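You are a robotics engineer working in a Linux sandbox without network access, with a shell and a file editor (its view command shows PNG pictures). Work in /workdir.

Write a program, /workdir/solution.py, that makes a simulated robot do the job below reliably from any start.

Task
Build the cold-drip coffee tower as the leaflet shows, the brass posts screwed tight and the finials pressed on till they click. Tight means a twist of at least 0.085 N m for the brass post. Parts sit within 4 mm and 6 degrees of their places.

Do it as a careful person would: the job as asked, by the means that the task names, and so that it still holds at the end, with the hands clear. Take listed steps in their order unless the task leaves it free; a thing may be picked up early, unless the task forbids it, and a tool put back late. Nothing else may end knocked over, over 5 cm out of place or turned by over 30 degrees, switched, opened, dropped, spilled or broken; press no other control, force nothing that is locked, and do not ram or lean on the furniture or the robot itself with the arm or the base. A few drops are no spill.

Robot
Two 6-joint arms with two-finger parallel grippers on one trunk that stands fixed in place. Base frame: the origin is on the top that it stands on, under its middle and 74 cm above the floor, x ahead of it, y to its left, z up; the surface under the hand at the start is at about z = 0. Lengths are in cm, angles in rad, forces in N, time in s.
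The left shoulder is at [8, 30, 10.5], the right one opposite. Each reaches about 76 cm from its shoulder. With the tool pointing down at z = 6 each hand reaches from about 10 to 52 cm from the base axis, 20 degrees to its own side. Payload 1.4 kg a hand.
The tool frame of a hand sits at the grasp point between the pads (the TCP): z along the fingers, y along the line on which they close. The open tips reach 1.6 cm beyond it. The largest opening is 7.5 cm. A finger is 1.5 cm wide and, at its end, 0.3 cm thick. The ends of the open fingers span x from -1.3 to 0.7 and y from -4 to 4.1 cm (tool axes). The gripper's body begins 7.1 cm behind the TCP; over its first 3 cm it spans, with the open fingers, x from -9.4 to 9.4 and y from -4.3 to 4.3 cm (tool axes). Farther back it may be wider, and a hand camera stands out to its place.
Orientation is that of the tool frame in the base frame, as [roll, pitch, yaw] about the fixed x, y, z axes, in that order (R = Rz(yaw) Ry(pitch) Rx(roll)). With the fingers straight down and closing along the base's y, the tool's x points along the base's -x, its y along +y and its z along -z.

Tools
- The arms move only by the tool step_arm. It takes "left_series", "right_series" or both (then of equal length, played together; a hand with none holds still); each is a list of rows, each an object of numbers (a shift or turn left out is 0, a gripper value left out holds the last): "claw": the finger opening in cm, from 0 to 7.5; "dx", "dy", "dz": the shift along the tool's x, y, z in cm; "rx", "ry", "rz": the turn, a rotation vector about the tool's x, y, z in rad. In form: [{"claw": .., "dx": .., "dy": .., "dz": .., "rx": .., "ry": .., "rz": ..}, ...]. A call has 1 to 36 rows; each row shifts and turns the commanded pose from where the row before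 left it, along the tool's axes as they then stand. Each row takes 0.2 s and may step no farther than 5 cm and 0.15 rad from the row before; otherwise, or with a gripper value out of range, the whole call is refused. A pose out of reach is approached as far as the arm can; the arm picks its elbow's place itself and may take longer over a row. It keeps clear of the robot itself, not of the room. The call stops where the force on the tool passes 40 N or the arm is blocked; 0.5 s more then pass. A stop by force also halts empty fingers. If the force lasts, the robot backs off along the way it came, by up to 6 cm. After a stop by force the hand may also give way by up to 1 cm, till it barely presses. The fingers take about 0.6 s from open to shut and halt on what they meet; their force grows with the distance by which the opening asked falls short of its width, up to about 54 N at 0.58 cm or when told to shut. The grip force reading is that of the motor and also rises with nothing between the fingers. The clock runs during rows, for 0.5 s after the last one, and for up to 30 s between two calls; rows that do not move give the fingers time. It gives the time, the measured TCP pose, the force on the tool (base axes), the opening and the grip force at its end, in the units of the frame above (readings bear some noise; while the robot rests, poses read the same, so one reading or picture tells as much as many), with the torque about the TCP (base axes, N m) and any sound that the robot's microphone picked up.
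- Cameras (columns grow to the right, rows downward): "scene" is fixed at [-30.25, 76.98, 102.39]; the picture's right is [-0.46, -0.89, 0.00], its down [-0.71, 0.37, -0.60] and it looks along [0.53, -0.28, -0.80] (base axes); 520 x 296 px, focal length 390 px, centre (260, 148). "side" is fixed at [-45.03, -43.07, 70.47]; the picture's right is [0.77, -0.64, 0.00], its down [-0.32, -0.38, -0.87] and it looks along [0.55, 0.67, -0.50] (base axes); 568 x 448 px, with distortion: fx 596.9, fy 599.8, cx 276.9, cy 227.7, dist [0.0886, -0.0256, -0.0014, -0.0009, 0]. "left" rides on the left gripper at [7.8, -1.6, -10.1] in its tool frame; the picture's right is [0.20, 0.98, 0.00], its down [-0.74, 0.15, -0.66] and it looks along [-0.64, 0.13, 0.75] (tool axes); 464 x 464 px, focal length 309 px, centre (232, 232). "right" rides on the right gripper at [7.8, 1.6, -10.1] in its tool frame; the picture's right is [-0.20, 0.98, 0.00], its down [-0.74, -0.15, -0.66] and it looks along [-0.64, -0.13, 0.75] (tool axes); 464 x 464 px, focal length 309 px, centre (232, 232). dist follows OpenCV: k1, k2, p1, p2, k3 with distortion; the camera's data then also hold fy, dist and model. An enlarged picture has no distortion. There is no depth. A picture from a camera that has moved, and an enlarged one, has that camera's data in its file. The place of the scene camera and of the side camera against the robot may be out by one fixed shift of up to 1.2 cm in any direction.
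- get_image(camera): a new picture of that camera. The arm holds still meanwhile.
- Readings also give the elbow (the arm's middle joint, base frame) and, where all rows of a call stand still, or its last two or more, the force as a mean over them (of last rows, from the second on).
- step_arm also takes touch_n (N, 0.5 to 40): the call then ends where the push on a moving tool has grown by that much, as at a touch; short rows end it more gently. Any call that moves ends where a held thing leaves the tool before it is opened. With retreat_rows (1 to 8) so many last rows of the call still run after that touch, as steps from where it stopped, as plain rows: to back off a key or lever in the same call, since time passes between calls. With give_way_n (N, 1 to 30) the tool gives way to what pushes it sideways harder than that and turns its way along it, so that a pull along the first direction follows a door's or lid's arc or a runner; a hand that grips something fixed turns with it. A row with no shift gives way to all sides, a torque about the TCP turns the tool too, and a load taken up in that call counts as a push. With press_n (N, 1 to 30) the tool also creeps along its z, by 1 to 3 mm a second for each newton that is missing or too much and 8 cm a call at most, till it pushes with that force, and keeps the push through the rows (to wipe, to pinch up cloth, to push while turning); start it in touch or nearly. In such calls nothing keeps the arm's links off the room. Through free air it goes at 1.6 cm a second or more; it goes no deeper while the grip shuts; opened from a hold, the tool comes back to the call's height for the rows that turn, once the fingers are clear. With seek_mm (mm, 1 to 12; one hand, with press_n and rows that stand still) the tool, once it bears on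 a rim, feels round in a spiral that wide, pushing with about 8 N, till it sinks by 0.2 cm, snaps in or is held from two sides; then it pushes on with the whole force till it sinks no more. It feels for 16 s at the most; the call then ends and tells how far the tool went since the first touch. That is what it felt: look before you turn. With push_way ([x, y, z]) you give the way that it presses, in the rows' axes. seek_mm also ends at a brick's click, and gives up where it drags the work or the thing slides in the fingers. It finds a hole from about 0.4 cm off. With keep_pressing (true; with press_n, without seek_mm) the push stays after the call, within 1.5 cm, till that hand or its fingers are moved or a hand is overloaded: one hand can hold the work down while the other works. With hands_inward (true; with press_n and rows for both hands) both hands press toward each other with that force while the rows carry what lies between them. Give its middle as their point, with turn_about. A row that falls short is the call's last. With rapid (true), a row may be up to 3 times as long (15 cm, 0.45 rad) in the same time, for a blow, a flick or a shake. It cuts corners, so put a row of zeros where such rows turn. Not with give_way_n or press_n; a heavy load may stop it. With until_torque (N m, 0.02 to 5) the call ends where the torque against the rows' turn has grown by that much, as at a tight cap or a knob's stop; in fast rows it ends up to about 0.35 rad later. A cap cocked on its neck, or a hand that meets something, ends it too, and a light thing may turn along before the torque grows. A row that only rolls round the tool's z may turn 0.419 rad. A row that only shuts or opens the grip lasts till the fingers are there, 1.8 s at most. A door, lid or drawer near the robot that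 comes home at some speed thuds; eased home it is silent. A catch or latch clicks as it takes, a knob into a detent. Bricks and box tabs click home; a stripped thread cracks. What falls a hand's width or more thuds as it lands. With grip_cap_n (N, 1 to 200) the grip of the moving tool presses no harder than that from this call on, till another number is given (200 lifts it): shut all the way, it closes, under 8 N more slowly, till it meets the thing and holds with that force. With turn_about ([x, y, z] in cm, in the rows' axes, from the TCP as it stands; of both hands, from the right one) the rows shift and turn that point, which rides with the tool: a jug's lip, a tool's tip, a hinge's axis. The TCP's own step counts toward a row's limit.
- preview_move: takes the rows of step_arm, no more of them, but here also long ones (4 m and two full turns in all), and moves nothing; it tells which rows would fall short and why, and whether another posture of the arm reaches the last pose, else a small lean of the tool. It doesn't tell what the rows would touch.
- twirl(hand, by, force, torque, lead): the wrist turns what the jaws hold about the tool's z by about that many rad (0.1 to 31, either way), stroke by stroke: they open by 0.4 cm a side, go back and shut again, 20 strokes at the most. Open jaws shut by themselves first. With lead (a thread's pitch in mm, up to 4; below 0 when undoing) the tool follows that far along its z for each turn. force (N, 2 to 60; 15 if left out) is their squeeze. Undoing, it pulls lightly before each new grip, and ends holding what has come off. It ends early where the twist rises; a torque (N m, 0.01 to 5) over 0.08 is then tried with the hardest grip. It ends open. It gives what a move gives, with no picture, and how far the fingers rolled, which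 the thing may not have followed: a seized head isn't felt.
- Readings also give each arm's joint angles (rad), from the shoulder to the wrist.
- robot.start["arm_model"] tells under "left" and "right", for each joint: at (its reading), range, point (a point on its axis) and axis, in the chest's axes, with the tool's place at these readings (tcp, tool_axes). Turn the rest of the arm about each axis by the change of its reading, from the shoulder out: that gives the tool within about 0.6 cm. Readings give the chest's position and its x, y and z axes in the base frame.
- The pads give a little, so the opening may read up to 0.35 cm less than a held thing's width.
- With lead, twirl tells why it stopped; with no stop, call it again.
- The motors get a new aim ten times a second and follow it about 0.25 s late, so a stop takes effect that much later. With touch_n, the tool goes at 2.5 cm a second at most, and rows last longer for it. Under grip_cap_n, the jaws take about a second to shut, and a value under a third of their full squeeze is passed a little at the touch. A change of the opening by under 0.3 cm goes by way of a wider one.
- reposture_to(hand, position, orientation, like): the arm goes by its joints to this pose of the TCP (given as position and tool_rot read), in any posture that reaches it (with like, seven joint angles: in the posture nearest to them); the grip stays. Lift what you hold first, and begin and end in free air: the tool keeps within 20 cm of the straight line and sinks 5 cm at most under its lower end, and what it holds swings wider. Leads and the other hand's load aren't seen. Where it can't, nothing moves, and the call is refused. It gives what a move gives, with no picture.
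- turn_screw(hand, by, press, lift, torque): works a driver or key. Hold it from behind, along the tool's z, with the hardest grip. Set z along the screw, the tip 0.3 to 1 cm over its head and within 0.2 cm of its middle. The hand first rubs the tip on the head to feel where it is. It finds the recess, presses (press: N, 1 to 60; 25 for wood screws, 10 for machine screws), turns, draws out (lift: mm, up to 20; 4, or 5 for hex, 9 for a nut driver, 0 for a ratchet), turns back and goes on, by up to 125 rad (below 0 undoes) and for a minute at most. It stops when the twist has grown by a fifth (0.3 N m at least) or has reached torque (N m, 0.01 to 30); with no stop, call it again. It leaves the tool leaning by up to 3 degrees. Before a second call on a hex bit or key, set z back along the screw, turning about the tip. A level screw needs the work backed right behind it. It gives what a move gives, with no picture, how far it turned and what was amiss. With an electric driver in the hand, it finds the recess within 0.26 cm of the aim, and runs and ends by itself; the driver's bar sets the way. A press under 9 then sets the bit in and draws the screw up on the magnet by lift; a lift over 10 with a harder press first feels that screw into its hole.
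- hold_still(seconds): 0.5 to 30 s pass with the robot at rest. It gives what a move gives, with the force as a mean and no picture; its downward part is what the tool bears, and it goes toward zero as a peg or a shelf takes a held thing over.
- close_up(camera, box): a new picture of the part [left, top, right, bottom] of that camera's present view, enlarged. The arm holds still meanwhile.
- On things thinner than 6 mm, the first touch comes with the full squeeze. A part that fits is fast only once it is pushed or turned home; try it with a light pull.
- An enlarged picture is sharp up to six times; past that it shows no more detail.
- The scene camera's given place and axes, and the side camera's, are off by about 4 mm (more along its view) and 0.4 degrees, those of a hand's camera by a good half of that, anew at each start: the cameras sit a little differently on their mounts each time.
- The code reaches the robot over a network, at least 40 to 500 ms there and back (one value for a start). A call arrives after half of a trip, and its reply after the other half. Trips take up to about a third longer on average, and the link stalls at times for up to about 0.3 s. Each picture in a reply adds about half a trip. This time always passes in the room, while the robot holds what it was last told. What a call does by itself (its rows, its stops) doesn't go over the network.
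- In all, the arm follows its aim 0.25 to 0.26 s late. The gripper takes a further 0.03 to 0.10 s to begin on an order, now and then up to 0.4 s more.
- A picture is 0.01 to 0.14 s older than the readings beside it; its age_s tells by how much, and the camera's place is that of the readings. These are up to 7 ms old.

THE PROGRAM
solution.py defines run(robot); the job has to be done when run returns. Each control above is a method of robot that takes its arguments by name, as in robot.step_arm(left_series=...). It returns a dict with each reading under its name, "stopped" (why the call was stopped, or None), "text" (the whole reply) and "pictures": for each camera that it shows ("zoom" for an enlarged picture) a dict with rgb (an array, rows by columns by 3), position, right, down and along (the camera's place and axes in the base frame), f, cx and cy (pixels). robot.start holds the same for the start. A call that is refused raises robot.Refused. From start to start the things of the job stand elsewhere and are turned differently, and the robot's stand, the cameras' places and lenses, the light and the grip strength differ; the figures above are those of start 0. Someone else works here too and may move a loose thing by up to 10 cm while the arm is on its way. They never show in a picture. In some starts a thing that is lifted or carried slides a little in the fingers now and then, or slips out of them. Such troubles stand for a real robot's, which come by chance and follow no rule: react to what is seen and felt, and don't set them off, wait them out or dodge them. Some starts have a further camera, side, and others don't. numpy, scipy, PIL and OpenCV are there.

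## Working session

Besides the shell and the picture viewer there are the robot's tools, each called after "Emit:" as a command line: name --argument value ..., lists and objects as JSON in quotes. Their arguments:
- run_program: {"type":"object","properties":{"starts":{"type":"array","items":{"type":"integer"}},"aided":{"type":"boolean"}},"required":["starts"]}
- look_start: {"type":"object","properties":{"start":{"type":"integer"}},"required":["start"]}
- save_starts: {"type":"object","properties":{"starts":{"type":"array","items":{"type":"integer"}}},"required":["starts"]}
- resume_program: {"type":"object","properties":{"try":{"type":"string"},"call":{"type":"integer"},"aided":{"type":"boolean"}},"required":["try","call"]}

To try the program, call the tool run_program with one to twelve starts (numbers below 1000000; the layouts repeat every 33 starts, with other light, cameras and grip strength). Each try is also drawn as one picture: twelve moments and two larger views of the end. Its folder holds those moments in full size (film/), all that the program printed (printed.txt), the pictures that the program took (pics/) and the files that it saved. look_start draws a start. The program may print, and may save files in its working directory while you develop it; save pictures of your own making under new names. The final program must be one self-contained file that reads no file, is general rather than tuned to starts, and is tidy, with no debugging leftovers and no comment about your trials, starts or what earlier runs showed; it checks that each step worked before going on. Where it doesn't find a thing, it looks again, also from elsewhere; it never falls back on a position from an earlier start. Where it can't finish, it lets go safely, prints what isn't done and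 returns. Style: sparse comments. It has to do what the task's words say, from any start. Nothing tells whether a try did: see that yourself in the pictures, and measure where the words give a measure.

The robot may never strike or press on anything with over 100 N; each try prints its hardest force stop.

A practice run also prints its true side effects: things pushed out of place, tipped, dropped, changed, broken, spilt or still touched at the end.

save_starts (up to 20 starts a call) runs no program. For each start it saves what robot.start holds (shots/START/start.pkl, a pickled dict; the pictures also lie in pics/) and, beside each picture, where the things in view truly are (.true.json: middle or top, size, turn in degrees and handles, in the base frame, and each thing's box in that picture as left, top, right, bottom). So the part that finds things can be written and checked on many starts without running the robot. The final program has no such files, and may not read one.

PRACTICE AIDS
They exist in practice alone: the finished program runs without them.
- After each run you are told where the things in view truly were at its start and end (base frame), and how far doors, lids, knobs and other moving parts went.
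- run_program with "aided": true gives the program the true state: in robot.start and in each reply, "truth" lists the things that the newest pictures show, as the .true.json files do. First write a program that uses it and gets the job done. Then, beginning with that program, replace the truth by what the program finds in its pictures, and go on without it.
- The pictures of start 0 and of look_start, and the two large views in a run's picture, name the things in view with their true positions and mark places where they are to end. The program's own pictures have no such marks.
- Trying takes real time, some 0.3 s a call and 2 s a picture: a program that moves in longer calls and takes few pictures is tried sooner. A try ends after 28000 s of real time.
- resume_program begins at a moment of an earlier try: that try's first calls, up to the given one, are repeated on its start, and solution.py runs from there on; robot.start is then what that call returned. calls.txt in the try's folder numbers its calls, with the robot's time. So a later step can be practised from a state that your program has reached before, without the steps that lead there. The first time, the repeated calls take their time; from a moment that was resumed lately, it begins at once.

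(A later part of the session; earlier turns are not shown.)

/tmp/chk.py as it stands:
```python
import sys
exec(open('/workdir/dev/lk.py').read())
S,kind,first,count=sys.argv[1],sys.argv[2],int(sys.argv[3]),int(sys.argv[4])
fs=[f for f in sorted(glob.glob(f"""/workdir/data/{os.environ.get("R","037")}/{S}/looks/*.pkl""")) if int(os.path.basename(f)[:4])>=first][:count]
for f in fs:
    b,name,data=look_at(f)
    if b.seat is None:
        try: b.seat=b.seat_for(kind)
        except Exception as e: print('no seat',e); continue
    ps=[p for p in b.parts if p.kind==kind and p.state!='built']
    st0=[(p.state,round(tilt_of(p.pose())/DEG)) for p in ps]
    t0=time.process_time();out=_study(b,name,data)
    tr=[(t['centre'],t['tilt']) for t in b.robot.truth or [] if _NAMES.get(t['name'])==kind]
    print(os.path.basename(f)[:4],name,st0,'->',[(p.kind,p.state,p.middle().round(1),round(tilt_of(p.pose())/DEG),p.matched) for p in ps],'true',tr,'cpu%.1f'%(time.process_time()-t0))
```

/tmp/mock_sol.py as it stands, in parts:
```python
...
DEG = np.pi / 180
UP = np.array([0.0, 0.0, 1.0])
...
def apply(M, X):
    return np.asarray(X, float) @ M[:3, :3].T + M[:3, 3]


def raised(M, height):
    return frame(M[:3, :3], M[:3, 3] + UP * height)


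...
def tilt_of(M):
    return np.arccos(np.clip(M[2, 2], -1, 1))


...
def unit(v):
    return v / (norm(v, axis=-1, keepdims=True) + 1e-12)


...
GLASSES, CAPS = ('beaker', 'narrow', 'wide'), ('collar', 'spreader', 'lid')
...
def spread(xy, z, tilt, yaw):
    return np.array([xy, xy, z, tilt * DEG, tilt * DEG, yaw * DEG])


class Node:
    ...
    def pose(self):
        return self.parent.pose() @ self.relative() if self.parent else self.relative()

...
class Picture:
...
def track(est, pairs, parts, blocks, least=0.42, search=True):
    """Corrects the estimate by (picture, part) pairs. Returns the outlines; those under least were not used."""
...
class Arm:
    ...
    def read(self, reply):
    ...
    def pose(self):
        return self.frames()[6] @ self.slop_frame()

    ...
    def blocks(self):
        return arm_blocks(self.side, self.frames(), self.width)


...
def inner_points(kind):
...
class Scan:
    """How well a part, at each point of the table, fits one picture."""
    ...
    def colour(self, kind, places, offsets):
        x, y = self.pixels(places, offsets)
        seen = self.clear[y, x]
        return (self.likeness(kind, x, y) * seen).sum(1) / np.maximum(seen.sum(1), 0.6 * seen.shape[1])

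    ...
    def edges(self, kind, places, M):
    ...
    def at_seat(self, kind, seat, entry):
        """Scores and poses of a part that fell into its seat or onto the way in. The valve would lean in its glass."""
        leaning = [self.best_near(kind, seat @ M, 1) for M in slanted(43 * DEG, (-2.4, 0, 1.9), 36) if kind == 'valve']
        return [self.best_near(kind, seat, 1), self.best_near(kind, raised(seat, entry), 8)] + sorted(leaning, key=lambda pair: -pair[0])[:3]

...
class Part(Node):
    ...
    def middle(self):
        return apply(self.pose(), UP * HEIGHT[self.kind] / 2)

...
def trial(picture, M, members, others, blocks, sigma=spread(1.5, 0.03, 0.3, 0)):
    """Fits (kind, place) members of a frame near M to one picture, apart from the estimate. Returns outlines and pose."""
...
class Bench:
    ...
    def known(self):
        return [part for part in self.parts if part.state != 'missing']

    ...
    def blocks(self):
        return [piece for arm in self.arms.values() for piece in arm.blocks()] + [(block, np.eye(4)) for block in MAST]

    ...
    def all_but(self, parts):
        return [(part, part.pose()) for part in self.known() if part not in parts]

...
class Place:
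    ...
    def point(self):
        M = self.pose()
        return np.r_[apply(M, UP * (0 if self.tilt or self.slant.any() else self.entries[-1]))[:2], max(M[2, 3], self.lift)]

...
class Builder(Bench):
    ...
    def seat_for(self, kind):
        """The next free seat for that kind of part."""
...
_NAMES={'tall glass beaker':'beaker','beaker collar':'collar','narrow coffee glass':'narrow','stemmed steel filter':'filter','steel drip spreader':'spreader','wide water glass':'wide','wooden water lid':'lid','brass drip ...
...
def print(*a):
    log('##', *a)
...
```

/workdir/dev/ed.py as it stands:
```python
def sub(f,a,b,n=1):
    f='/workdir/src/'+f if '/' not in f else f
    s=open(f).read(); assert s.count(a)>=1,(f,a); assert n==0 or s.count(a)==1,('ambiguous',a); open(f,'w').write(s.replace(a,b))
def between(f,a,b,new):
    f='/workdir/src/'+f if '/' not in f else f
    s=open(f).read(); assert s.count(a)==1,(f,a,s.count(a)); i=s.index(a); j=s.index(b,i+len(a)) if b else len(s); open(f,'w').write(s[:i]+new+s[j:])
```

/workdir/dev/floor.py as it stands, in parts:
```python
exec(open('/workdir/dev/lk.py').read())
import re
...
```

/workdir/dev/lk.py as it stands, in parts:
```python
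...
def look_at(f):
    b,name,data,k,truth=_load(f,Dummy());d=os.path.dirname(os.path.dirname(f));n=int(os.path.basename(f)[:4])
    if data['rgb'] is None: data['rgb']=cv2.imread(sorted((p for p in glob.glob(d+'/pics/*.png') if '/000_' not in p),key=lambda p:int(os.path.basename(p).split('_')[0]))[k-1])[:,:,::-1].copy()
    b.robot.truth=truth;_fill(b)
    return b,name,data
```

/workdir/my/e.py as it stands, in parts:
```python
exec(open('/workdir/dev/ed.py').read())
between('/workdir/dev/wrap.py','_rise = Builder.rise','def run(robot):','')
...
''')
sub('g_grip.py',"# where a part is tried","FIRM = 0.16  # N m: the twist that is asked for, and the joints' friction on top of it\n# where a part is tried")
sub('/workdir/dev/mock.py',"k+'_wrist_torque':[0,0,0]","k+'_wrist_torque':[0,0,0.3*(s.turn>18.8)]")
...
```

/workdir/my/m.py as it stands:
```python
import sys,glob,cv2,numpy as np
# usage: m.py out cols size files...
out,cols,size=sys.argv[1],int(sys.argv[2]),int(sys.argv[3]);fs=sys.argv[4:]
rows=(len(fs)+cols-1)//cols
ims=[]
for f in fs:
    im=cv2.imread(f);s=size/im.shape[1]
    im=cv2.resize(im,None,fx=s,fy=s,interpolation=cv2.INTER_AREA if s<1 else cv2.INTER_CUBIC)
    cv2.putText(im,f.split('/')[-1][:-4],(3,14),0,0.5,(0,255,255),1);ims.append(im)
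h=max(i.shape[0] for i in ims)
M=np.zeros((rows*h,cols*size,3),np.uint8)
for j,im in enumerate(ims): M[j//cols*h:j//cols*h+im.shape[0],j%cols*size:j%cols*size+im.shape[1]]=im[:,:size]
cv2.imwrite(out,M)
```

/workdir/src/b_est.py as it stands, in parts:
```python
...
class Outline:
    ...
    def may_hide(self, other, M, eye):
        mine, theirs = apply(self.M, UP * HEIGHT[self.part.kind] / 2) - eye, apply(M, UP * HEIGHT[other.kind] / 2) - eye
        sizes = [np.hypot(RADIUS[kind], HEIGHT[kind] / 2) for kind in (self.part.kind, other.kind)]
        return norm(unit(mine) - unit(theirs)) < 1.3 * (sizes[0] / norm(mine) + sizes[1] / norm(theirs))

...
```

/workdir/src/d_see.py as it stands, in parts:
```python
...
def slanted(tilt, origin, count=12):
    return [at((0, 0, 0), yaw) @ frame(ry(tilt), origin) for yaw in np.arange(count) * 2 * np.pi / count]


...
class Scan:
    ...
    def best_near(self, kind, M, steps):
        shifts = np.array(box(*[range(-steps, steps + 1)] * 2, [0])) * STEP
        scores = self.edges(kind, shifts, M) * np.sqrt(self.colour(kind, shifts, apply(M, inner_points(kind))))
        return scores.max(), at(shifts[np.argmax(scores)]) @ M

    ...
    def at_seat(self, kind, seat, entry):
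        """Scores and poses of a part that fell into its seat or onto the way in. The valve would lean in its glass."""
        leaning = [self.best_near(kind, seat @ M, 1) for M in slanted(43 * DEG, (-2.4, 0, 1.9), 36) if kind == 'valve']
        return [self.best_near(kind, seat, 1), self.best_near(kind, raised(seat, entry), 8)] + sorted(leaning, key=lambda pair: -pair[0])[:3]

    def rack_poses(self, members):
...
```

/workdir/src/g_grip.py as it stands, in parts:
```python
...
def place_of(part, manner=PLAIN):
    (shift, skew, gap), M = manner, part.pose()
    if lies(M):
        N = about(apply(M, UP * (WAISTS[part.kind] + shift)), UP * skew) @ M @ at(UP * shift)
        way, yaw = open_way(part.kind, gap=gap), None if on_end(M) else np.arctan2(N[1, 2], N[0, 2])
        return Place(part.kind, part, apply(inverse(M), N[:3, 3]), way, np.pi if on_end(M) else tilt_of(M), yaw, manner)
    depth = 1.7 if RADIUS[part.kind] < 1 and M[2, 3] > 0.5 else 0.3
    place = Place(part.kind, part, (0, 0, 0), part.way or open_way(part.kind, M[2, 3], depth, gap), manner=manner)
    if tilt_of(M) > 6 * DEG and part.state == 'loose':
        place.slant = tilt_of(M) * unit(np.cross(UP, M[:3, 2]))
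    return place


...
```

```bash
cd /workdir && export OMP_NUM_THREADS=1 && cat src/b_est.py
```

```text
# ---------------------------------------------------------------- the estimate

class Filter:
    """The mean and covariance of everything that is not known exactly."""

    def __init__(self):
        self.x, self.P = np.zeros(0), np.zeros((0, 0))

    def grow(self, sigma):
        block = slice(len(self.x), len(self.x) + len(sigma))
        self.x, self.P = np.r_[self.x, np.zeros(len(sigma))], block_diag(self.P, np.diag(np.square(sigma)))
        return block

    def measure(self, G, residual, sigma):
        gain = self.P @ G.T @ np.linalg.inv(G @ self.P @ G.T + np.diag(np.square(sigma)))
        self.x, self.P = self.x + gain @ residual, self.P - gain @ G @ self.P

    def fade(self, block, keep, sigma):
        """Keeps that share of what is known of a block and adds fresh uncertainty."""
        self.x[block] *= keep
        self.P[block] *= np.reshape(keep, (-1, 1))
        self.P[:, block] *= keep
        self.P[block, block] += np.diag(np.square(sigma))


def spread(xy, z, tilt, yaw):
    return np.array([xy, xy, z, tilt * DEG, tilt * DEG, yaw * DEG])


class Node:
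    """A rigid thing, with an uncertain pose in its parent's frame."""

    def __init__(self, est, kind, local, sigma, parent=None):
        self.est, self.kind, self.local, self.parent = est, kind, local, parent
        self.block = est.grow(sigma)

    def relative(self):
        x = self.est.x[self.block]
        return self.local @ frame(rot(x[3:]), x[:3])

    def pose(self):
        return self.parent.pose() @ self.relative() if self.parent else self.relative()

    def position(self):
        return self.pose()[:3, 3]

    def jacobian(self):
        J = self.parent.jacobian() if self.parent else np.zeros((6, len(self.est.x)))
        J[:, self.block] += adjoint(self.pose())
        return J

    def loosen(self, sigma, about=None):
        """Lets it have moved, about its own frame or one given in its parent's."""
        A = np.eye(6) if about is None else adjoint(inverse(self.relative()) @ about)
        self.est.P[self.block, self.block] += A @ np.diag(np.square(sigma)) @ A.T

    def reset(self, parent, local, sigma):
        """Starts afresh from a pose, with an uncertainty along the parent's axes."""
        self.parent, self.local = parent, local
        self.est.fade(self.block, 0.0, np.zeros(6))
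        self.loosen(sigma, at(local[:3, 3]))

    def attach(self, parent):
        """Changes the parent and keeps the pose, with all that is known of it."""
        M, J = self.pose(), self.jacobian()
        F = np.eye(len(self.est.x))
        F[self.block] = adjoint(inverse(M)) @ (J - parent.jacobian() if parent else J)
        self.est.P = F @ self.est.P @ F.T
        self.est.x[self.block] = 0
        self.parent, self.local = parent, inverse(parent.pose()) @ M if parent else M

    def motion_against(self, other, M):
        """How the state moves this node against the other, as a small motion of the frame M."""
        return adjoint(inverse(M)) @ (self.jacobian() - other.jacobian() if other else self.jacobian())


# ---------------------------------------------------------------- pictures

class Picture:
    def __init__(self, camera, data):
        self.camera, self.rgb = camera, np.asarray(data['rgb'], np.float32)
        self.focal = np.array([data['f'], data.get('fy', data['f'])])
        self.centre, self.size = np.array([data['cx'], data['cy']]), np.array(self.rgb.shape[1::-1])
        self.smooth = cv2.GaussianBlur(self.rgb, (0, 0), 0.7)
        self.known = data.get('known', np.ones(self.rgb.shape[:2], bool))
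        self.levels = {}

    def project(self, X, C=None):
        """Pixels and depths of points."""
        c = apply(inverse(self.camera.pose() if C is None else C), X)
        return c[..., :2] / np.maximum(c[..., 2:], 0.1) * self.focal + self.centre, c[..., 2]

    def coarseness(self, point):
        """The size of a pixel at that point."""
        return norm(point - self.camera.position()) / self.focal[0]

    def on_plane(self, uv, z):
        C = self.camera.pose()
        rays = np.c_[(uv - self.centre) / self.focal, np.ones(len(uv))] @ C[:3, :3].T
        return C[:3, 3] + rays * ((z - C[2, 3]) / np.minimum(rays[:, 2], -1e-3))[:, None]

    def inside(self, uv, border=3):
        x, y = np.clip(uv, 0, self.size - 1).astype(int).T
        return ((uv > border) & (uv < self.size - border)).all(-1) & self.known[y, x]

    def steps(self, uv, normal, reach):
        """The offsets and strengths of the clearest edges across each point of an outline."""
        s = np.arange(-reach - 1, reach + 1.01, 0.5)
        along, profile = normal[:, ::-1] * [1, -1], 0
        for k in (-1.2, 0, 1.2):
            at_ = ((uv + k * along - 0.5)[:, None] + s[:, None] * normal[:, None]).astype(np.float32)
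            profile = profile + cv2.remap(self.smooth, at_, None, cv2.INTER_LINEAR, borderMode=cv2.BORDER_REPLICATE) / 3
        g = norm(profile[:, 2:] - profile[:, :-2], axis=2)
        a, b, c = g[:, :-2], g[:, 1:-1], g[:, 2:]
        strength = np.where((b >= a) & (b > c), b * b / (b * b + (2 + 0.025 * profile[:, 2:-2].mean(2)) ** 2), 0)
        offset = s[2:-2] + 0.25 * (a - c) / np.minimum(a - 2 * b + c, -1e-6)
        light = profile.mean(2) + 5
        offset += 0.4 * (light[:, 4:] - light[:, :-4]) / (light[:, 4:] + light[:, :-4])  # blur lets the brighter side grow
        rank = strength * (1 + 0.05 * np.log1p(b))
        best = np.argsort(-rank, axis=1)[:, :4]
        return np.take_along_axis(offset, best, 1), np.take_along_axis(strength, best, 1)

    def edge_maps(self, scale):
        """Edge strength by direction (eight of them), in a copy of the picture shrunk by scale."""
        if scale not in self.levels:
            small = cv2.resize(self.rgb, None, fx=1 / scale, fy=1 / scale, interpolation=cv2.INTER_AREA)
            small = cv2.GaussianBlur(small, (0, 0), 0.9)
            gx, gy = cv2.Sobel(small, -1, 1, 0) / 8, cv2.Sobel(small, -1, 0, 1) / 8
            xx, xy, yy = (gx * gx).sum(2), (gx * gy).sum(2), (gy * gy).sum(2)
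            floor = xx + yy + (2 + 0.025 * small.mean(2)) ** 2
            self.levels[scale] = np.array([np.maximum((xx - yy) * np.float32(np.cos(a)) + 2 * xy * np.float32(np.sin(a)), 0) / floor
                                           for a in np.arange(8) * np.pi / 4])
        return self.levels[scale]


def direction_bin(normal):
    return np.round(np.arctan2(normal[..., 1], normal[..., 0]) * 8 / np.pi).astype(int) % 8


class Outline:
    """The edges of one part that one picture should show."""

    def __init__(self, picture, part, others, blocks, gap=3.5):
        self.picture, self.part = picture, part
        C, self.M = picture.camera.pose(), part.pose()
        eye = C[:3, 3]
        own_eye = apply(inverse(self.M), eye)
        local, way = outline(part.kind, own_eye, picture.focal[0], gap)
        X = apply(self.M, local)
        uv, depth = picture.project(X, C)
        shown = ~hidden_by(part.kind, local, own_eye)
        self.whole = shown.sum()
        keep = np.flatnonzero(shown & picture.inside(uv) & (depth > 2))
        for other, M in others:
            clear = other.kind in GLASSES and isinstance(part.parent, Arm)  # what is held shows through a glass
            if other is not part and not clear and len(keep) and self.may_hide(other, M, eye):
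                A = inverse(M)
                keep = keep[~hidden_by(other.kind, apply(A, X[keep]), apply(A, eye))]
        for block, M in blocks:
            if len(keep):
                A = inverse(M)
                keep = keep[~block.hides(apply(A, X[keep]), apply(A, eye), 0.12)]
        X, self.uv, depth = X[keep], uv[keep], depth[keep]
        along = unit(picture.project(X + 0.01 * way[keep] @ self.M[:3, :3].T, C)[0] - self.uv)
        self.normal = along[:, ::-1] * [-1, 1]
        across = self.normal * picture.focal
        pull = np.c_[across, -((self.uv - picture.centre) * self.normal).sum(1)] / depth[:, None] @ C[:3, :3].T
        self.middle = X.mean(0) if len(X) else self.M[:3, 3]
        self.rows = np.c_[pull, np.cross(X - self.middle, pull)]
        self.G = part.motion_against(picture.camera, at(self.middle))
        self.ray, self.quality, self.shares = self.middle - eye, 0.0, np.ones(len(X))
        if part.kind == 'collar':  # black on black hardly shows
            self.shares[~on_silhouette(part.kind, local[keep], way[keep], own_eye)] = 0.15

    def may_hide(self, other, M, eye):
        mine, theirs = apply(self.M, UP * HEIGHT[self.part.kind] / 2) - eye, apply(M, UP * HEIGHT[other.kind] / 2) - eye
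        sizes = [np.hypot(RADIUS[kind], HEIGHT[kind] / 2) for kind in (self.part.kind, other.kind)]
        return norm(unit(mine) - unit(theirs)) < 1.3 * (sizes[0] / norm(mine) + sizes[1] / norm(theirs))

    def model_error(self):
        pixel = norm(self.ray) / self.picture.focal[0]
        size = np.hypot(RADIUS[self.part.kind], HEIGHT[self.part.kind] / 2)
        sideways = np.hypot(0.01, 0.15 * pixel)
        shift = sideways ** 2 * np.eye(3) + np.outer(self.ray, self.ray) * (sideways / size) ** 2
        return block_diag(shift, np.eye(3) * (sideways / size) ** 2)

    def pixel_jacobian(self):
        C = self.picture.camera.pose()
        c = self.ray @ C[:3, :3]
        return np.c_[np.eye(2), -c[:2] / c[2]] * self.picture.focal[:, None] / c[2] @ C[:3, :3].T @ self.G[:3]

    def best_shift(self, covariance):
        """Where the whole outline fits best, within three sigma of where it is expected."""
        reach = min(3 * np.sqrt(np.linalg.eigvalsh(covariance)[1]) + 2, 200)
        size = self.uv.std(0).min()
        scale = 2 ** int(np.clip(np.log2(max(min(reach / 8, size / 4), 1)), 0, 3))
        n = int(reach / scale) + 1
        maps = np.pad(self.picture.edge_maps(scale), ((0, 0), (n + 1, n + 1), (n + 1, n + 1)))
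        score = sum(maps[k, y + 1:y + 2 * n + 2, x + 1:x + 2 * n + 2]
                    for (x, y), k in zip((self.uv / scale).astype(int), direction_bin(self.normal))) / len(self.uv)
        shifts = np.stack(np.meshgrid(*[np.arange(-n, n + 1.0) * scale] * 2), -1)
        distance = (shifts @ np.linalg.inv(covariance + np.eye(2) * scale ** 2) * shifts).sum(-1)
        best = np.unravel_index(np.argmax(score - 0.01 * distance), score.shape)
        return shifts[best], score[best], scale


def fit_outlines(est, make, prior, reaches):
    """Moves the state till the outlines lie on edges. Returns them, with the covariance that follows."""
    x0, P0 = prior
    for reach in reaches:
        lines = make()
        if not lines:
            return [], P0
        G = np.vstack([line.G for line in lines])
        S = G @ P0 @ G.T + block_diag(*[line.model_error() for line in lines])
        mean, d = G @ (x0 - est.x), np.zeros(len(G))
        steps = [line.picture.steps(line.uv, line.normal, reach) for line in lines]
        for width in np.geomspace(reach / 2, 0.8, 7):
            H, b = [], []
            for line, (offset, strength), move in zip(lines, steps, d.reshape(-1, 6)):
                miss = offset - (line.rows @ move)[:, None]
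                weight = strength * np.exp(-0.5 * (miss / width) ** 2)
                line.quality = np.average(weight.max(1), weights=line.shares)
                weight = weight / (weight.sum(1, keepdims=True) + 0.25) / (0.9 * width) ** 2
                H.append(line.rows.T * weight.sum(1) @ line.rows)
                b.append(line.rows.T @ (weight * miss).sum(1))
            H = block_diag(*H)
            K = np.linalg.inv(np.eye(len(G)) + H @ S)
            pull = K @ (np.concatenate(b) + H @ (d - mean))
            d = mean + S @ pull
        est.x = x0 + P0 @ G.T @ pull
    P = P0 - P0 @ G.T @ K @ H @ G @ P0
    return lines, (P + P.T) / 2


def track(est, pairs, parts, blocks, least=0.42, search=True):
    """Corrects the estimate by (picture, part) pairs. Returns the outlines; those under least were not used."""
    def outlines(chosen):
        others = [(part, part.pose()) for part in parts]
        lines = [Outline(picture, part, others, blocks) for picture, part in chosen]
        return [line for line in lines if len(line.uv) >= 8]

    prior = est.x.copy(), est.P.copy()
    for line in sorted(outlines(pairs if search else []), key=lambda line: -len(line.uv)):
        for line in outlines([(line.picture, line.part)]):
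            G = line.pixel_jacobian()
            covariance = G @ est.P @ G.T
            if np.trace(covariance) > 1.5 ** 2:
                shift, score, scale = line.best_shift(covariance)
                if score > least:
                    est.measure(G, shift, [scale, scale])
    lines, P = fit_outlines(est, lambda: outlines(pairs), prior, (7 if search else 4, 3))
    good = [line for line in lines if line.quality >= least]
    if len(good) < len(lines):
        again, P = fit_outlines(est, lambda: outlines([(line.picture, line.part) for line in good]), prior, (3,))
        lines = again + [line for line in lines if line not in good]
        if not again:
            est.x = prior[0]
    est.P = P
    return lines
```

```bash
cd /workdir && export OMP_NUM_THREADS=1 && python my/m.py /tmp/v.png 3 520 data/037/313/views/{1162,1174,1179,1185,1187,1177}.jpg && echo ok
```

```text
ok
```

View /tmp/v.png

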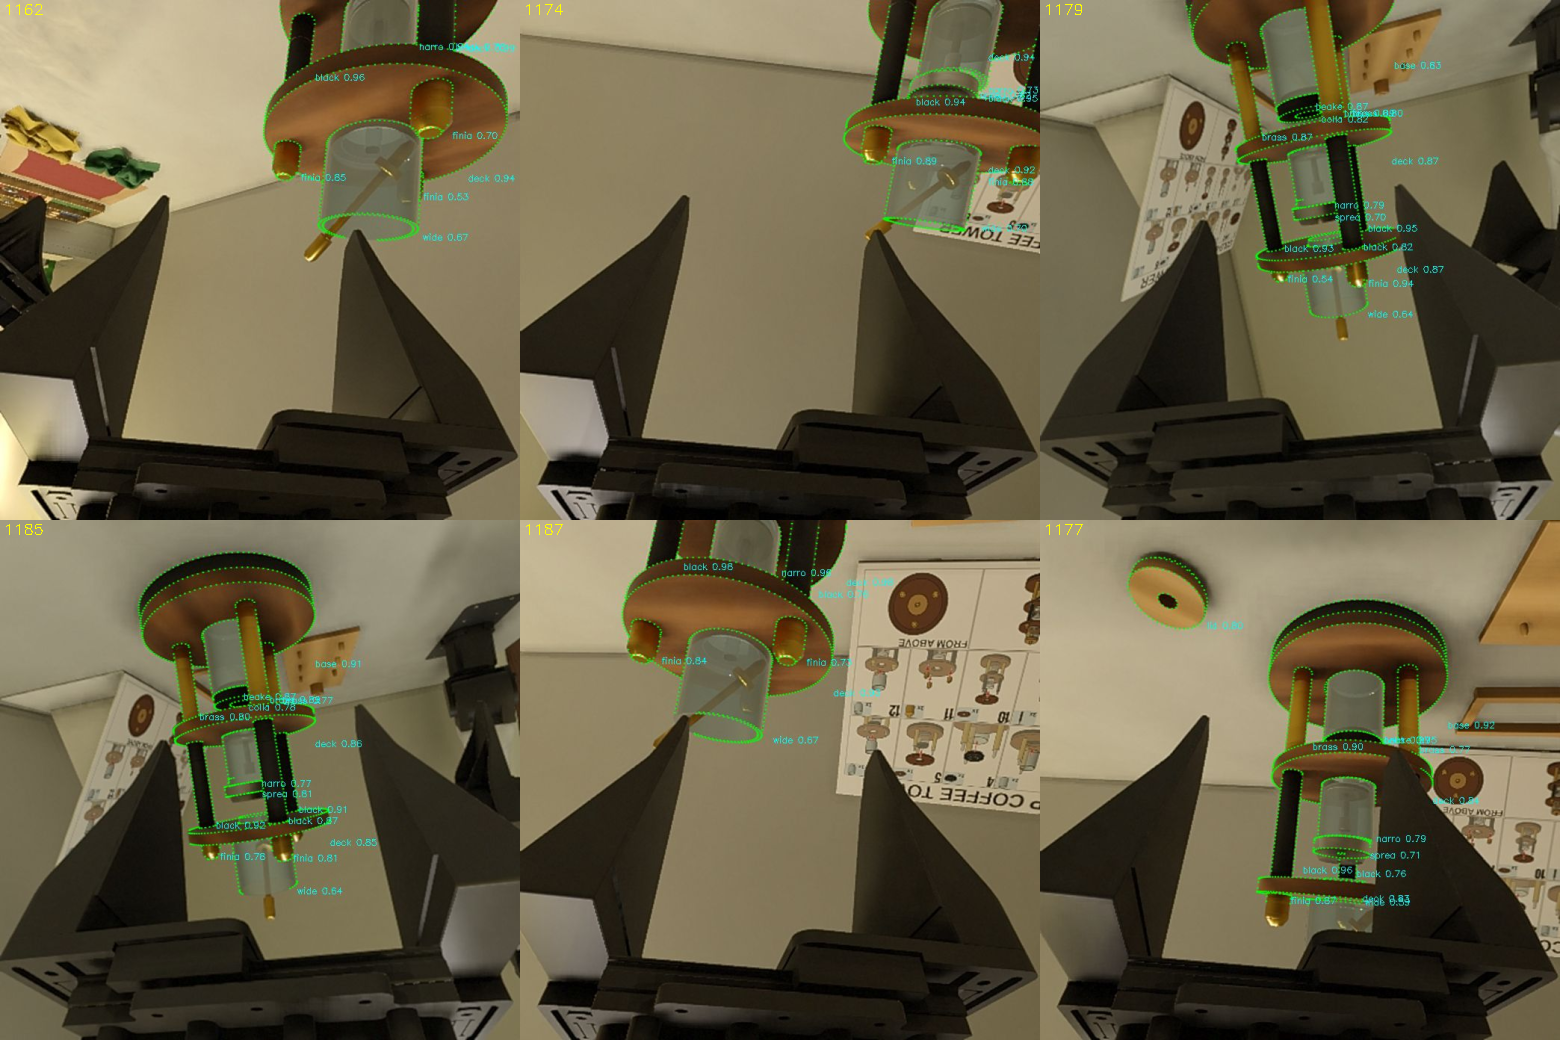

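```bash
cd /workdir && export OMP_NUM_THREADS=1 && cat > /tmp/vv.py <<'E'
import sys
exec(open('/workdir/dev/lk.py').read())
S=sys.argv[1]
for n in sys.argv[2:]:
    b,name,data=look_at(f'/workdir/data/037/{S}/looks/{int(n):04d}.pkl')
    b.seat=b.seat_for('valve');part=[p for p in b.parts if p.kind=='valve'][0]
    picture=Picture(b.cameras[name],data);blocks=b.blocks();known=b.known()
    track(b.est,[(picture,p) for p in known],known,blocks)
    print(n,part.state,part.middle(),b.seat.point(),name in b.table,[(t['centre'],t['tilt']) for t in b.robot.truth if _NAMES.get(t['name'])=='valve'])
    scan=Scan(picture,blocks,b.table[name])
    seat=b.seat.pose()
    for sc,M in scan.at_seat('valve',seat,1.7):
        others=[(p,N) for p,N in b.all_but([part]) if p.kind not in GLASSES]
        lines,N=trial(picture,M,[('valve',(0,0,0))],others,blocks,spread(1.5,0.4,3,6))
        z=np.zeros((1,3))
        print('  score %.2f edges %.2f colour %.2f'%(sc,scan.edges('valve',z,M)[0],scan.colour('valve',z,apply(M,inner_points('valve')))[0]),apply(M,UP*4.7),'->',[(round(l.quality,2),round(len(l.uv)/l.whole,2)) for l in lines],apply(N,UP*4.7),round(tilt_of(N)/DEG))
E
python /tmp/vv.py 313 1162 1174 1179 1185 1187; grep -n "look" data/037/327/log.txt | awk '$2>700' | grep wideB | cut -c1-30 | head -12
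```

```text
1162 missing [35.79  9.62  4.7 ] [36.77  7.08 21.12] True [([36.5, 6.4, 26.4], 43)]
  score 0.02 edges 0.15 colour 0.02 [37.07  7.38 25.82] -> [(np.float64(0.21), np.float64(0.76))] [37.18  7.35 25.9 ] 5
  score 0.11 edges 0.23 colour 0.22 [34.67  4.98 27.52] -> [(np.float64(0.28), np.float64(1.0))] [34.47  5.21 27.58] 4
  score 0.37 edges 0.57 colour 0.41 [36.38  6.58 26.45] -> [(np.float64(0.75), np.float64(1.0))] [36.32  6.51 26.54] 44
  score 0.32 edges 0.51 colour 0.41 [36.25  6.6  26.45] -> [(np.float64(0.75), np.float64(1.0))] [36.47  6.47 26.46] 44
  score 0.29 edges 0.48 colour 0.36 [36.53  6.27 26.46] -> [(np.float64(0.71), np.float64(1.0))] [36.11  6.63 26.63] 46
1174 missing [35.79  9.62  4.7 ] [36.74  7.09 21.15] True [([36.5, 6.4, 26.4], 43)]
  score 0.02 edges 0.16 colour 0.02 [36.73  6.8  25.85] -> [(np.float64(0.28), np.float64(0.98))] [37.59  7.09 25.81] 1
  score 0.04 edges 0.14 colour 0.07 [39.13  5.   27.55] -> [(np.float64(0.28), np.float64(0.6))] [37.32  4.66 27.83] 0
  score 0.13 edges 0.65 colour 0.04 [36.35  6.3  26.49] -> [(np.float64(0.8), np.float64(0.84))] [36.37  6.31 26.46] 43
  score 0.13 edges 0.58 colour 0.05 [36.49  6.29 26.49] -> [(np.float64(0.8), np.float64(0.83))] [36.49  6.29 26.46] 43
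  score 0.13 edges 0.56 colour 0.05 [37.23  6.32 26.49] -> [(np.float64(0.68), np.float64(0.82))] [37.63  6.63 26.26] 42
1179 missing [35.79  9.62  4.7 ] [36.73  7.08 21.15] True [([36.5, 6.4, 26.4], 43)]
  score 0.21 edges 0.42 colour 0.24 [36.73  7.38 25.85] -> [(np.float64(0.67), np.float64(0.62))] [36.53  6.27 25.86] 2
  score 0.30 edges 0.51 colour 0.34 [37.03  9.48 27.55] -> [(np.float64(0.76), np.float64(0.76))] [36.71  7.23 26.93] 3
  score 0.29 edges 0.52 colour 0.32 [36.65  6.58 26.48] -> [(np.float64(0.83), np.float64(0.79))] [36.61  6.65 26.51] 43
  score 0.19 edges 0.33 colour 0.33 [36.81  6.6  26.48] -> [(np.float64(0.83), np.float64(0.78))] [36.6   6.77 26.53] 42
  score 0.13 edges 0.29 colour 0.20 [36.49  6.58 26.49] -> [(np.float64(0.83), np.float64(0.78))] [36.77  6.87 26.51] 42
1185 missing [35.79  9.62  4.7 ] [36.72  7.08 21.15] True [([36.5, 6.4, 26.4], 43)]
  score 0.11 edges 0.42 colour 0.07 [36.72  7.38 25.85] -> [(np.float64(0.8), np.float64(0.46))] [36.58  6.66 26.17] 4
  score 0.14 edges 0.25 colour 0.28 [34.62  6.78 27.55] -> [(np.float64(0.43), np.float64(0.28))] [34.69  6.57 27.8 ] 1
  score 0.11 edges 0.25 colour 0.20 [37.2   6.98 26.49] -> [(np.float64(0.35), np.float64(0.54))] [37.26  6.75 26.39] 45
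  score 0.10 edges 0.24 colour 0.18 [36.87  6.71 26.49] -> [(np.float64(0.37), np.float64(0.43))] [36.77  6.84 26.63] 40
  score 0.10 edges 0.23 colour 0.20 [37.15  7.41 26.49] -> [(np.float64(0.3), np.float64(0.55))] [36.93  6.49 26.33] 45
1187 missing [35.79  9.62  4.7 ] [36.73  7.08 21.15] True [([36.5, 6.4, 26.4], 43)]
  score 0.02 edges 0.11 colour 0.02 [37.02  7.38 25.85] -> [(np.float64(0.2), np.float64(1.0))] [37.18  7.28 25.9 ] 4
  score 0.08 edges 0.24 colour 0.12 [34.32  4.68 27.55] -> [(np.float64(0.37), np.float64(0.61))] [33.5   5.31 27.93] 5
  score 0.13 edges 0.45 colour 0.08 [36.2   6.6  26.48] -> [(np.float64(0.67), np.float64(0.67))] [36.26  6.5  26.57] 43
  score 0.13 edges 0.39 colour 0.10 [36.24  6.58 26.48] -> [(np.float64(0.62), np.float64(0.65))] [36.44  6.62 26.25] 44
  score 0.11 edges 0.37 colour 0.09 [36.06  6.92 26.48] -> [(np.float64(0.59), np.float64(0.65))] [36.08  6.75 26.51] 39
1025:   706 look right f309 cp
1038:   714 look right f309 cp
1041:   716 look left f309 cpu
1055:   725 look left f309 cpu
1061:   729 look left f309 cpu
1064:   731 look left f309 cpu
1067:   733 look right f309 cp
1070:   735 look right f309 cp
1083:   743 look left f309 cpu
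1084:   747 look side f1501 cp
1115:   766 look side f1710 cp
1124:   772 look right f309 cp
```

```bash
cd /workdir && cat src/e_plan.py
```

```text
# ---------------------------------------------------------------- keeping clear

def surface(kind):
    rings = []
    for x, y, z0, z1, r0, r1, bore, _ in SHAPES[kind]:
        wall = [(r0 + (r1 - r0) * u, z0 + (z1 - z0) * u) for u in np.linspace(0, 1, int(z1 - z0 + 1.9))]
        top = [(r, z1) for r in np.arange(bore, r1 - 0.2, 1.3)]
        rings += [np.c_[[x, y] + circle(r, n), np.full(n, z)] for r, z in wall + top for n in [int(6 * r + 5)]]
    return np.vstack(rings)


def hull_of(kind):
    return Block([(*p, z) for s in SHAPES[kind] for z in s[2:4] for p in s[:2] + circle(s[4] * 1.02, 16)])


SURFACE, HULL = {kind: surface(kind) for kind in SHAPES}, {kind: hull_of(kind) for kind in SHAPES}
PLATES = np.array([(x, y * s, 0.5) for x in range(2, 10) for y in range(20, 41) for s in (1, -1)], float)
MAST_BALLS = np.array([(*p, z, 0.9) for r, z in ((4.7, 1), (4.7, 2.5), (4.7, 4), (3.6, 6), (2.6, 8)) for p in circle(r, 22)]
                      + [(*p, 3.0) for p in np.linspace((1, 0, 8), (-16, 0, 55), 40)] + [(*p, 2.5) for p in MAST[2].samples])
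PROBES = np.array([(0, 0, 8), (9, 0, -11), (-9, 0, -7), (0, 7, 0), (0, -7, 0)], float)
FOLDED = np.array([0, -0.15, -0.85, 1.25, 0, 0])
PARKS = [np.array([swing, *fold, 0, 0]) for swing in np.arange(-105, 106, 15) * DEG
         for fold in (FOLDED[1:4], (-0.2, -0.2, 1.4), (-0.3, 0.15, 1.4), (-0.6, 0.2, 1.3))]
ROOMY, FAR, CRUISE = 1.8, 5.0, 7.4
FINGER_BALLS = np.array([(-0.3, 0.1, -1.15, 2.25), (-5.9, 1.75, -5.95, 2.35), (-0.3, 1.5, -5.6, 2.3)])
FOOT_LINE, UPPER_LINE = np.linspace((0, -7.1, -6.7), (0, 7.1, -6.7), 8), np.linspace((-0.6, 0, -0.4), (-3.3, 0, 26), 14)


def room_to_self(side, q, width):
    """How far the hand is from where the robot stops it short of its own foot and upper arm."""
    frames, finger = links(side, q), FINGER_BALLS + (0, width / 2, 0, 0)
    balls = np.vstack([finger, finger * (1, -1, 1, 1), (8.8, -1.9 * SIDES[side], -10.7, 2.35)])
    own = np.vstack([foot_of(side) + FOOT_LINE, apply(frames[1], UPPER_LINE)])
    gaps = norm(apply(frames[6], balls[:, :3])[:, None] - own, axis=2) - balls[:, 3:]
    return min(gaps[:, :len(FOOT_LINE)].min() - 3.4, gaps[:, len(FOOT_LINE):].min() - 4.25)


def robot_points(blocks):
    return np.vstack([apply(M, block.samples) for block, M in blocks])


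class Space:
    """What one arm has to keep clear of: the things, the table, the rest of the robot and the fence."""

    def __init__(self, arm, things, robot, fence, spare, daring):
        self.arm, self.side, self.spare = arm, arm.side, spare
        self.fence, self.daring = fence - (0, 0, daring), daring
        self.points = np.vstack([things, robot, MAST_BALLS[:, :3]])
        self.radii = np.r_[np.zeros(len(things)), np.full(len(robot), 2.0), MAST_BALLS[:, 3]]
        self.squares = (self.points ** 2).sum(1)
        self.stand, self.offsets = arm.errors(links(arm.side, arm.q))
        self.to_arm = inverse(self.stand)

    def frames(self, q):
        return [self.stand @ M for M in links(self.side, q + self.offsets)]

    def aim(self, M):
        q = joints_for(self.side, self.to_arm @ M)
        return None if q is None or leeway(q - self.offsets) < self.spare else q - self.offsets

    def body(self, q):
        """Points on the moving pieces of the arm."""
        pieces = arm_blocks(self.side, self.frames(q), OPEN)
        return robot_points(pieces[:-4] + pieces[-3:])

    def rooms(self, q, width, load=None, ground=0.0):
        """How far the arm and its load, a (kind, pose in the tool's frame), are from things, fence and ground."""
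        frames = self.frames(q)
        pieces = arm_blocks(self.side, frames, width)
        hand = pieces[:-4] + ([(HULL[load[0]], frames[6] @ load[1])] if load else [])
        pieces, least = hand + pieces[-3:], min(room_to_self(self.side, q, width) - 0.3 + 0.2 * self.daring, FAR)
        corners = [apply(M, block.corners) for block, M in pieces]
        beyond = (np.vstack(corners)[:, :2] @ self.fence[:, :2].T + self.fence[:, 2]).max()
        centres = np.array([M[:3, :3] @ block.centre + M[:3, 3] for block, M in pieces])
        squares = self.squares - 2 * centres @ self.points.T + (centres ** 2).sum(1)[:, None]
        for k, (block, M) in enumerate(pieces):
            near = np.flatnonzero(squares[k] < (block.radius + least + 3) ** 2)
            if len(near):
                least = min(least, (block.distance((self.points[near] - M[:3, 3]) @ M[:3, :3]) - self.radii[near]).min())
        if load:
            own = np.vstack([self.arm.foot - np.outer(range(-2, 10, 2), UP), apply(frames[1], np.outer(range(4, 28, 3), UP))])
            least = min(least, HULL[load[0]].distance(apply(inverse(hand[-1][1]), own)).min() - 5)
        return np.array([least, 6.5 - beyond, np.vstack(corners[:-3] + corners[-1:])[:, 2].min() - ground])

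    def clearance(self, *posture):
        return self.rooms(*posture).min()

    def column(self, M, pivot, heights, plumb):
        """Tool poses and joint angles straight up from M. Above plumb the tool may lean about pivot to stay in reach."""
        way, lean = [], 0.0
        for height in heights:
            while (q := self.aim(pose := raised(about(pivot, -lean * M[:3, 1]) @ M, height))) is None:
                lean += 3 * DEG
                if height <= plumb or lean > 40 * DEG:
                    return None
            way.append((pose, q))
        return way

    def route(self, goal, width, load=None, ground=0.0):
        """A clear path from where the arm stands, as a list of joint angles, or None."""
        def probes(q):
            return apply(links(self.side, q)[6], PROBES)

        def gap(a, b):
            return norm(a - b, axis=-1).max(-1)

        def spare(q):
            if leeway(q) < min(leeway(start) - 0.02, 0) or any(travel(q, bad) < berth for bad, berth in refused):
                return -1
            needed = np.full(3, ROOMY)
            for rooms, p in ends:
                away = gap(probes(q), p)
                needed = np.minimum(needed, np.maximum(rooms + 0.15 * away, np.minimum(rooms + (0.6 * away, 0, 0), 0.4)) - 0.3)
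            return (self.rooms(q, width, load, ground) - needed).min()

        def free(a, b):
            length = sum(itertools.starmap(gap, itertools.pairwise(probes(q) for q in np.linspace(a, b, 5)))) + 1e-6
            if length > 8 and spare((a + b) / 2) < 0:
                return False
            u = 0.5 / length
            while u < 1:
                room = spare(a + u * (b - a))
                if room < 0:
                    return False
                u += (room + 0.9) / length
            return True

        def shortened(path):
            for i, j in sorted(itertools.combinations(range(len(path)), 2), key=lambda pair: pair[0] - pair[1]):
                if j > i + 1 and free(path[i], path[j]):
                    return shortened(path[:i + 1] + path[j:])
            return path

        start = self.arm.q
        refused = [(bad, min(0.2, 0.8 * travel(start, bad), 0.8 * travel(goal, bad))) for bad in self.arm.refused]
        ends = [(self.rooms(q, width, load, ground), probes(q)) for q in (start, goal)]
        if ends[1][0][0] < 0:
            return None
        if free(start, goal):
            return [start, goal]
        rng, trees = np.random.default_rng(0), [[[start]], [[goal]]]
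        for turn in range(700):
            tree, other = trees[turn % 2], trees[1 - turn % 2]
            stem = tree[rng.integers(len(tree))] if turn % 3 else [start + rng.random() * (goal - start)]
            q = self.near(stem[-1], rng, 3 + 14 * rng.random())
            if q is None or spare(q) < 0.2:
                continue
            stem = min(tree, key=lambda path: travel(path[-1], q))
            if free(stem[-1], q):
                tree.append(stem + [q])
                link = min(other, key=lambda path: travel(path[-1], q))
                if free(q, link[-1]):
                    path = tree[-1] + link[::-1]
                    return shortened(path[::-1] if turn % 2 else path)
        return None

    def near(self, q, rng, distance):
        """A random pose near that of q, mostly higher up and nearer to the foot."""
        M = self.frames(q)[6]
        inward = unit((self.arm.foot - M[:3, 3]) * [1, 1, 0])
        shift = distance * (0.55 * rng.normal(size=3) + 0.6 * UP + 0.3 * inward)
        M = at(shift) @ about(M[:3, 3], UP * rng.normal() * distance * 0.025) @ M
        way = self.column(about(M[:3, 3], M[:3, 1] * rng.normal() * distance * 0.015) @ M, M[:3, 3], [0], -1)
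        return way and way[0][1]


def leeway(q):
    """How far the joints are from their limits, from a stretched arm and from postures where two axes fall in line."""
    pitch = q[1] + q[2]
    wrist = 2 + UPPER_ARM * np.sin(q[1]) + FOREARM @ (np.cos(pitch), 0, np.sin(pitch)) + WRIST * np.cos(pitch + q[3])
    return min(slack(q), (wrist - 5.8) / 20, 1.41 - abs(q[4]), 0.7 * (q[2] + 1.23))


def travel(a, b):
    return norm((a - b) * [1.3, 1.3, 1, 0.7, 0.6, 0.5])


def paced(side, path, step, turn):
    """Joint angles, one for each row, at most step cm and turn rad apart and slower where a leg begins and ends.

    Each leg of the path is given by its end or by all of its points."""
    rows, last = [], path[0]
    for leg in path[1:]:
        leg = np.vstack([last, leg]) if np.ndim(leg) == 2 else np.linspace(last, leg, 9)
        poses = [links(side, q)[6] for q in leg]
        steps = [max(norm(B[:3, 3] - A[:3, 3]) / step, norm(rotvec(A[:3, :3].T @ B[:3, :3])) / turn, 1e-6)
                 for A, B in itertools.pairwise(poses)]
        total = sum(steps)
        shares = np.r_[0.5, np.ones(int(total)), 0.5, 0.2] if total > 0.6 else np.ones(1)
        marks = np.cumsum(shares) / shares.sum() * total
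        rows += list(np.array([np.interp(marks, np.r_[0, np.cumsum(steps)], angles) for angles in leg.T]).T)
        last = leg[-1]
    return rows
```

```bash
cd /workdir && export OMP_NUM_THREADS=1 && python - <<'E'
exec(open('/workdir/dev/ed.py').read())
sub('b_est.py',"""        for other, M in others:
            clear = other.kind in GLASSES and isinstance(part.parent, Arm)  # what is held shows through a glass
            if other is not part and not clear and len(keep) and self.may_hide(other, M, eye):""","""        through = GLASSES if isinstance(part.parent, Arm) or 0.5 < tilt_of(self.M) < 1 else ()  # if it is held or leans in one
        for other, M in others:
            if other is not part and other.kind not in through and len(keep) and self.may_hide(other, M, eye):""")
sub('d_see.py',"""        leaning = [self.best_near(kind, seat @ M, 1) for M in slanted(43 * DEG, (-2.4, 0, 1.9), 36) if kind == 'valve']
        return [self.best_near(kind, seat, 1), self.best_near(kind, raised(seat, entry), 8)] + sorted(leaning, key=lambda pair: -pair[0])[:3]
""","""        poses = [seat @ M for M in slanted(43 * DEG, (-2.4, 0, 1.9), 36) if kind == 'valve']
        leaning = sorted(((self.edges(kind, np.zeros((1, 3)), M)[0], M) for M in poses), key=lambda pair: -pair[0])
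        return [self.best_near(kind, seat, 1), self.best_near(kind, raised(seat, entry), 8)] + leaning[:3]
""")
sub('g_grip.py',"""        place.slant = tilt_of(M) * unit(np.cross(UP, M[:3, 2]))
""","""        place.slant, place.plumb = tilt_of(M) * unit(np.cross(UP, M[:3, 2])), max(place.plumb, place.top - 2.5)
""")
E
python /tmp/chk.py 313 valve 1159 14 | cut -c1-220;python /tmp/chk.py 327 valve 703 14 | cut -c1-220
```

```text
1162 left [('missing', 0)] -> [('valve', 'loose', array([36.3,  6.5, 26.6]), 45, True)] true [([36.5, 6.4, 26.4], 43)] cpu1.7
1164 left [('missing', 0)] -> [('valve', 'loose', array([40.4, 24.3,  1.2]), 92, True)] true [([36.5, 6.4, 26.4], 43)] cpu3.8
1166 left [('loose', 92)] -> [('valve', 'loose', array([40.4, 24.3,  1.2]), 92, False)] true [([36.5, 6.4, 26.4], 43)] cpu2.4
1168 left [('loose', 92)] -> [('valve', 'loose', array([40.4, 24.3,  1.2]), 92, False)] true [([36.5, 6.4, 26.4], 43)] cpu2.4
1170 left [('loose', 92)] -> [('valve', 'loose', array([40.1, 24.3,  1.4]), 93, True)] true [([36.5, 6.4, 26.4], 43)] cpu0.2
1172 left [('missing', 0)] -> [('valve', 'missing', array([35.8,  9.6,  4.7]), 0, False)] true [([36.5, 6.4, 26.4], 43)] cpu2.9
1174 left [('missing', 0)] -> [('valve', 'loose', array([36.3,  6.3, 26.5]), 43, True)] true [([36.5, 6.4, 26.4], 43)] cpu1.1
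1175 side [('missing', 0)] -> [('valve', 'missing', array([35.8,  9.6,  4.7]), 0, False)] true [([36.5, 6.4, 26.4], 43)] cpu2.9
1177 left [('missing', 0)] -> [('valve', 'missing', array([35.8,  9.6,  4.7]), 0, False)] true [([36.5, 6.4, 26.4], 43)] cpu3.6
1179 right [('missing', 0)] -> [('valve', 'loose', array([36.6,  6.8, 26.5]), 42, True)] true [([36.5, 6.4, 26.4], 43)] cpu4.8
1181 left [('missing', 0)] -> [('valve', 'missing', array([35.8,  9.6,  4.7]), 0, False)] true [([36.5, 6.4, 26.4], 43)] cpu0.5
1183 right [('missing', 0)] -> [('valve', 'missing', array([35.8,  9.6,  4.7]), 0, False)] true [] cpu3.5
1185 right [('missing', 0)] -> [('valve', 'loose', array([36.5,  6. , 26.4]), 41, True)] true [([36.5, 6.4, 26.4], 43)] cpu5.1
1187 left [('missing', 0)] -> [('valve', 'loose', array([36. ,  6.6, 26.7]), 44, True)] true [([36.5, 6.4, 26.4], 43)] cpu1.7
0706 right [('missing', 0)] -> [('valve', 'loose', array([35.6, 17. , 26.3]), 43, True)] true [([35.7, 16.8, 26.4], 43)] cpu4.5
0708 right [('missing', 0)] -> [('valve', 'loose', array([24.3, 28.7,  1.1]), 88, True)] true [([35.7, 16.8, 26.4], 43)] cpu2.8
0710 left [('loose', 88)] -> [('valve', 'loose', array([24.3, 28.8,  1.1]), 88, False)] true [([35.7, 16.8, 26.4], 43)] cpu2.4
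0712 left [('loose', 88)] -> [('valve', 'missing', array([35.5, 18. ,  4.7]), 0, False)] true [([35.7, 16.8, 26.4], 43)] cpu2.6
0714 right [('missing', 0)] -> [('valve', 'loose', array([36.5, 17.7, 26.2]), 43, True)] true [([35.7, 16.8, 26.4], 43)] cpu4.4
0716 left [('missing', 0)] -> [('valve', 'loose', array([36.5, 16.3, 26.1]), 42, True)] true [([35.7, 16.8, 26.4], 43)] cpu1.5
0717 side [('missing', 0)] -> [('valve', 'loose', array([21.3, 29.8,  0.4]), 95, True)] true [([35.7, 16.8, 26.4], 43)] cpu2.6
0719 left [('loose', 95)] -> [('valve', 'loose', array([21.3, 29.8,  0.4]), 95, False)] true [([35.7, 16.8, 26.4], 43)] cpu2.7
0721 left [('loose', 95)] -> [('valve', 'missing', array([35.5, 18. ,  4.7]), 0, False)] true [([35.7, 16.8, 26.4], 43)] cpu2.5
0723 right [('missing', 0)] -> [('valve', 'missing', array([35.5, 18. ,  4.7]), 0, False)] true [([35.7, 16.8, 26.4], 43)] cpu3.6
0725 left [('missing', 0)] -> [('valve', 'loose', array([36.2, 16.4, 26.1]), 42, True)] true [([35.7, 16.8, 26.4], 43)] cpu1.9
0727 left [('missing', 0)] -> [('valve', 'missing', array([35.5, 18. ,  4.7]), 0, False)] true [([35.7, 16.8, 26.4], 43)] cpu3.5
0729 left [('missing', 0)] -> [('valve', 'missing', array([35.5, 18. ,  4.7]), 0, False)] true [([35.7, 16.8, 26.4], 43)] cpu3.5
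0731 left [('missing', 0)] -> [('valve', 'loose', array([36.1, 16.4, 26.3]), 42, True)] true [([35.7, 16.8, 26.4], 43)] cpu1.5
```

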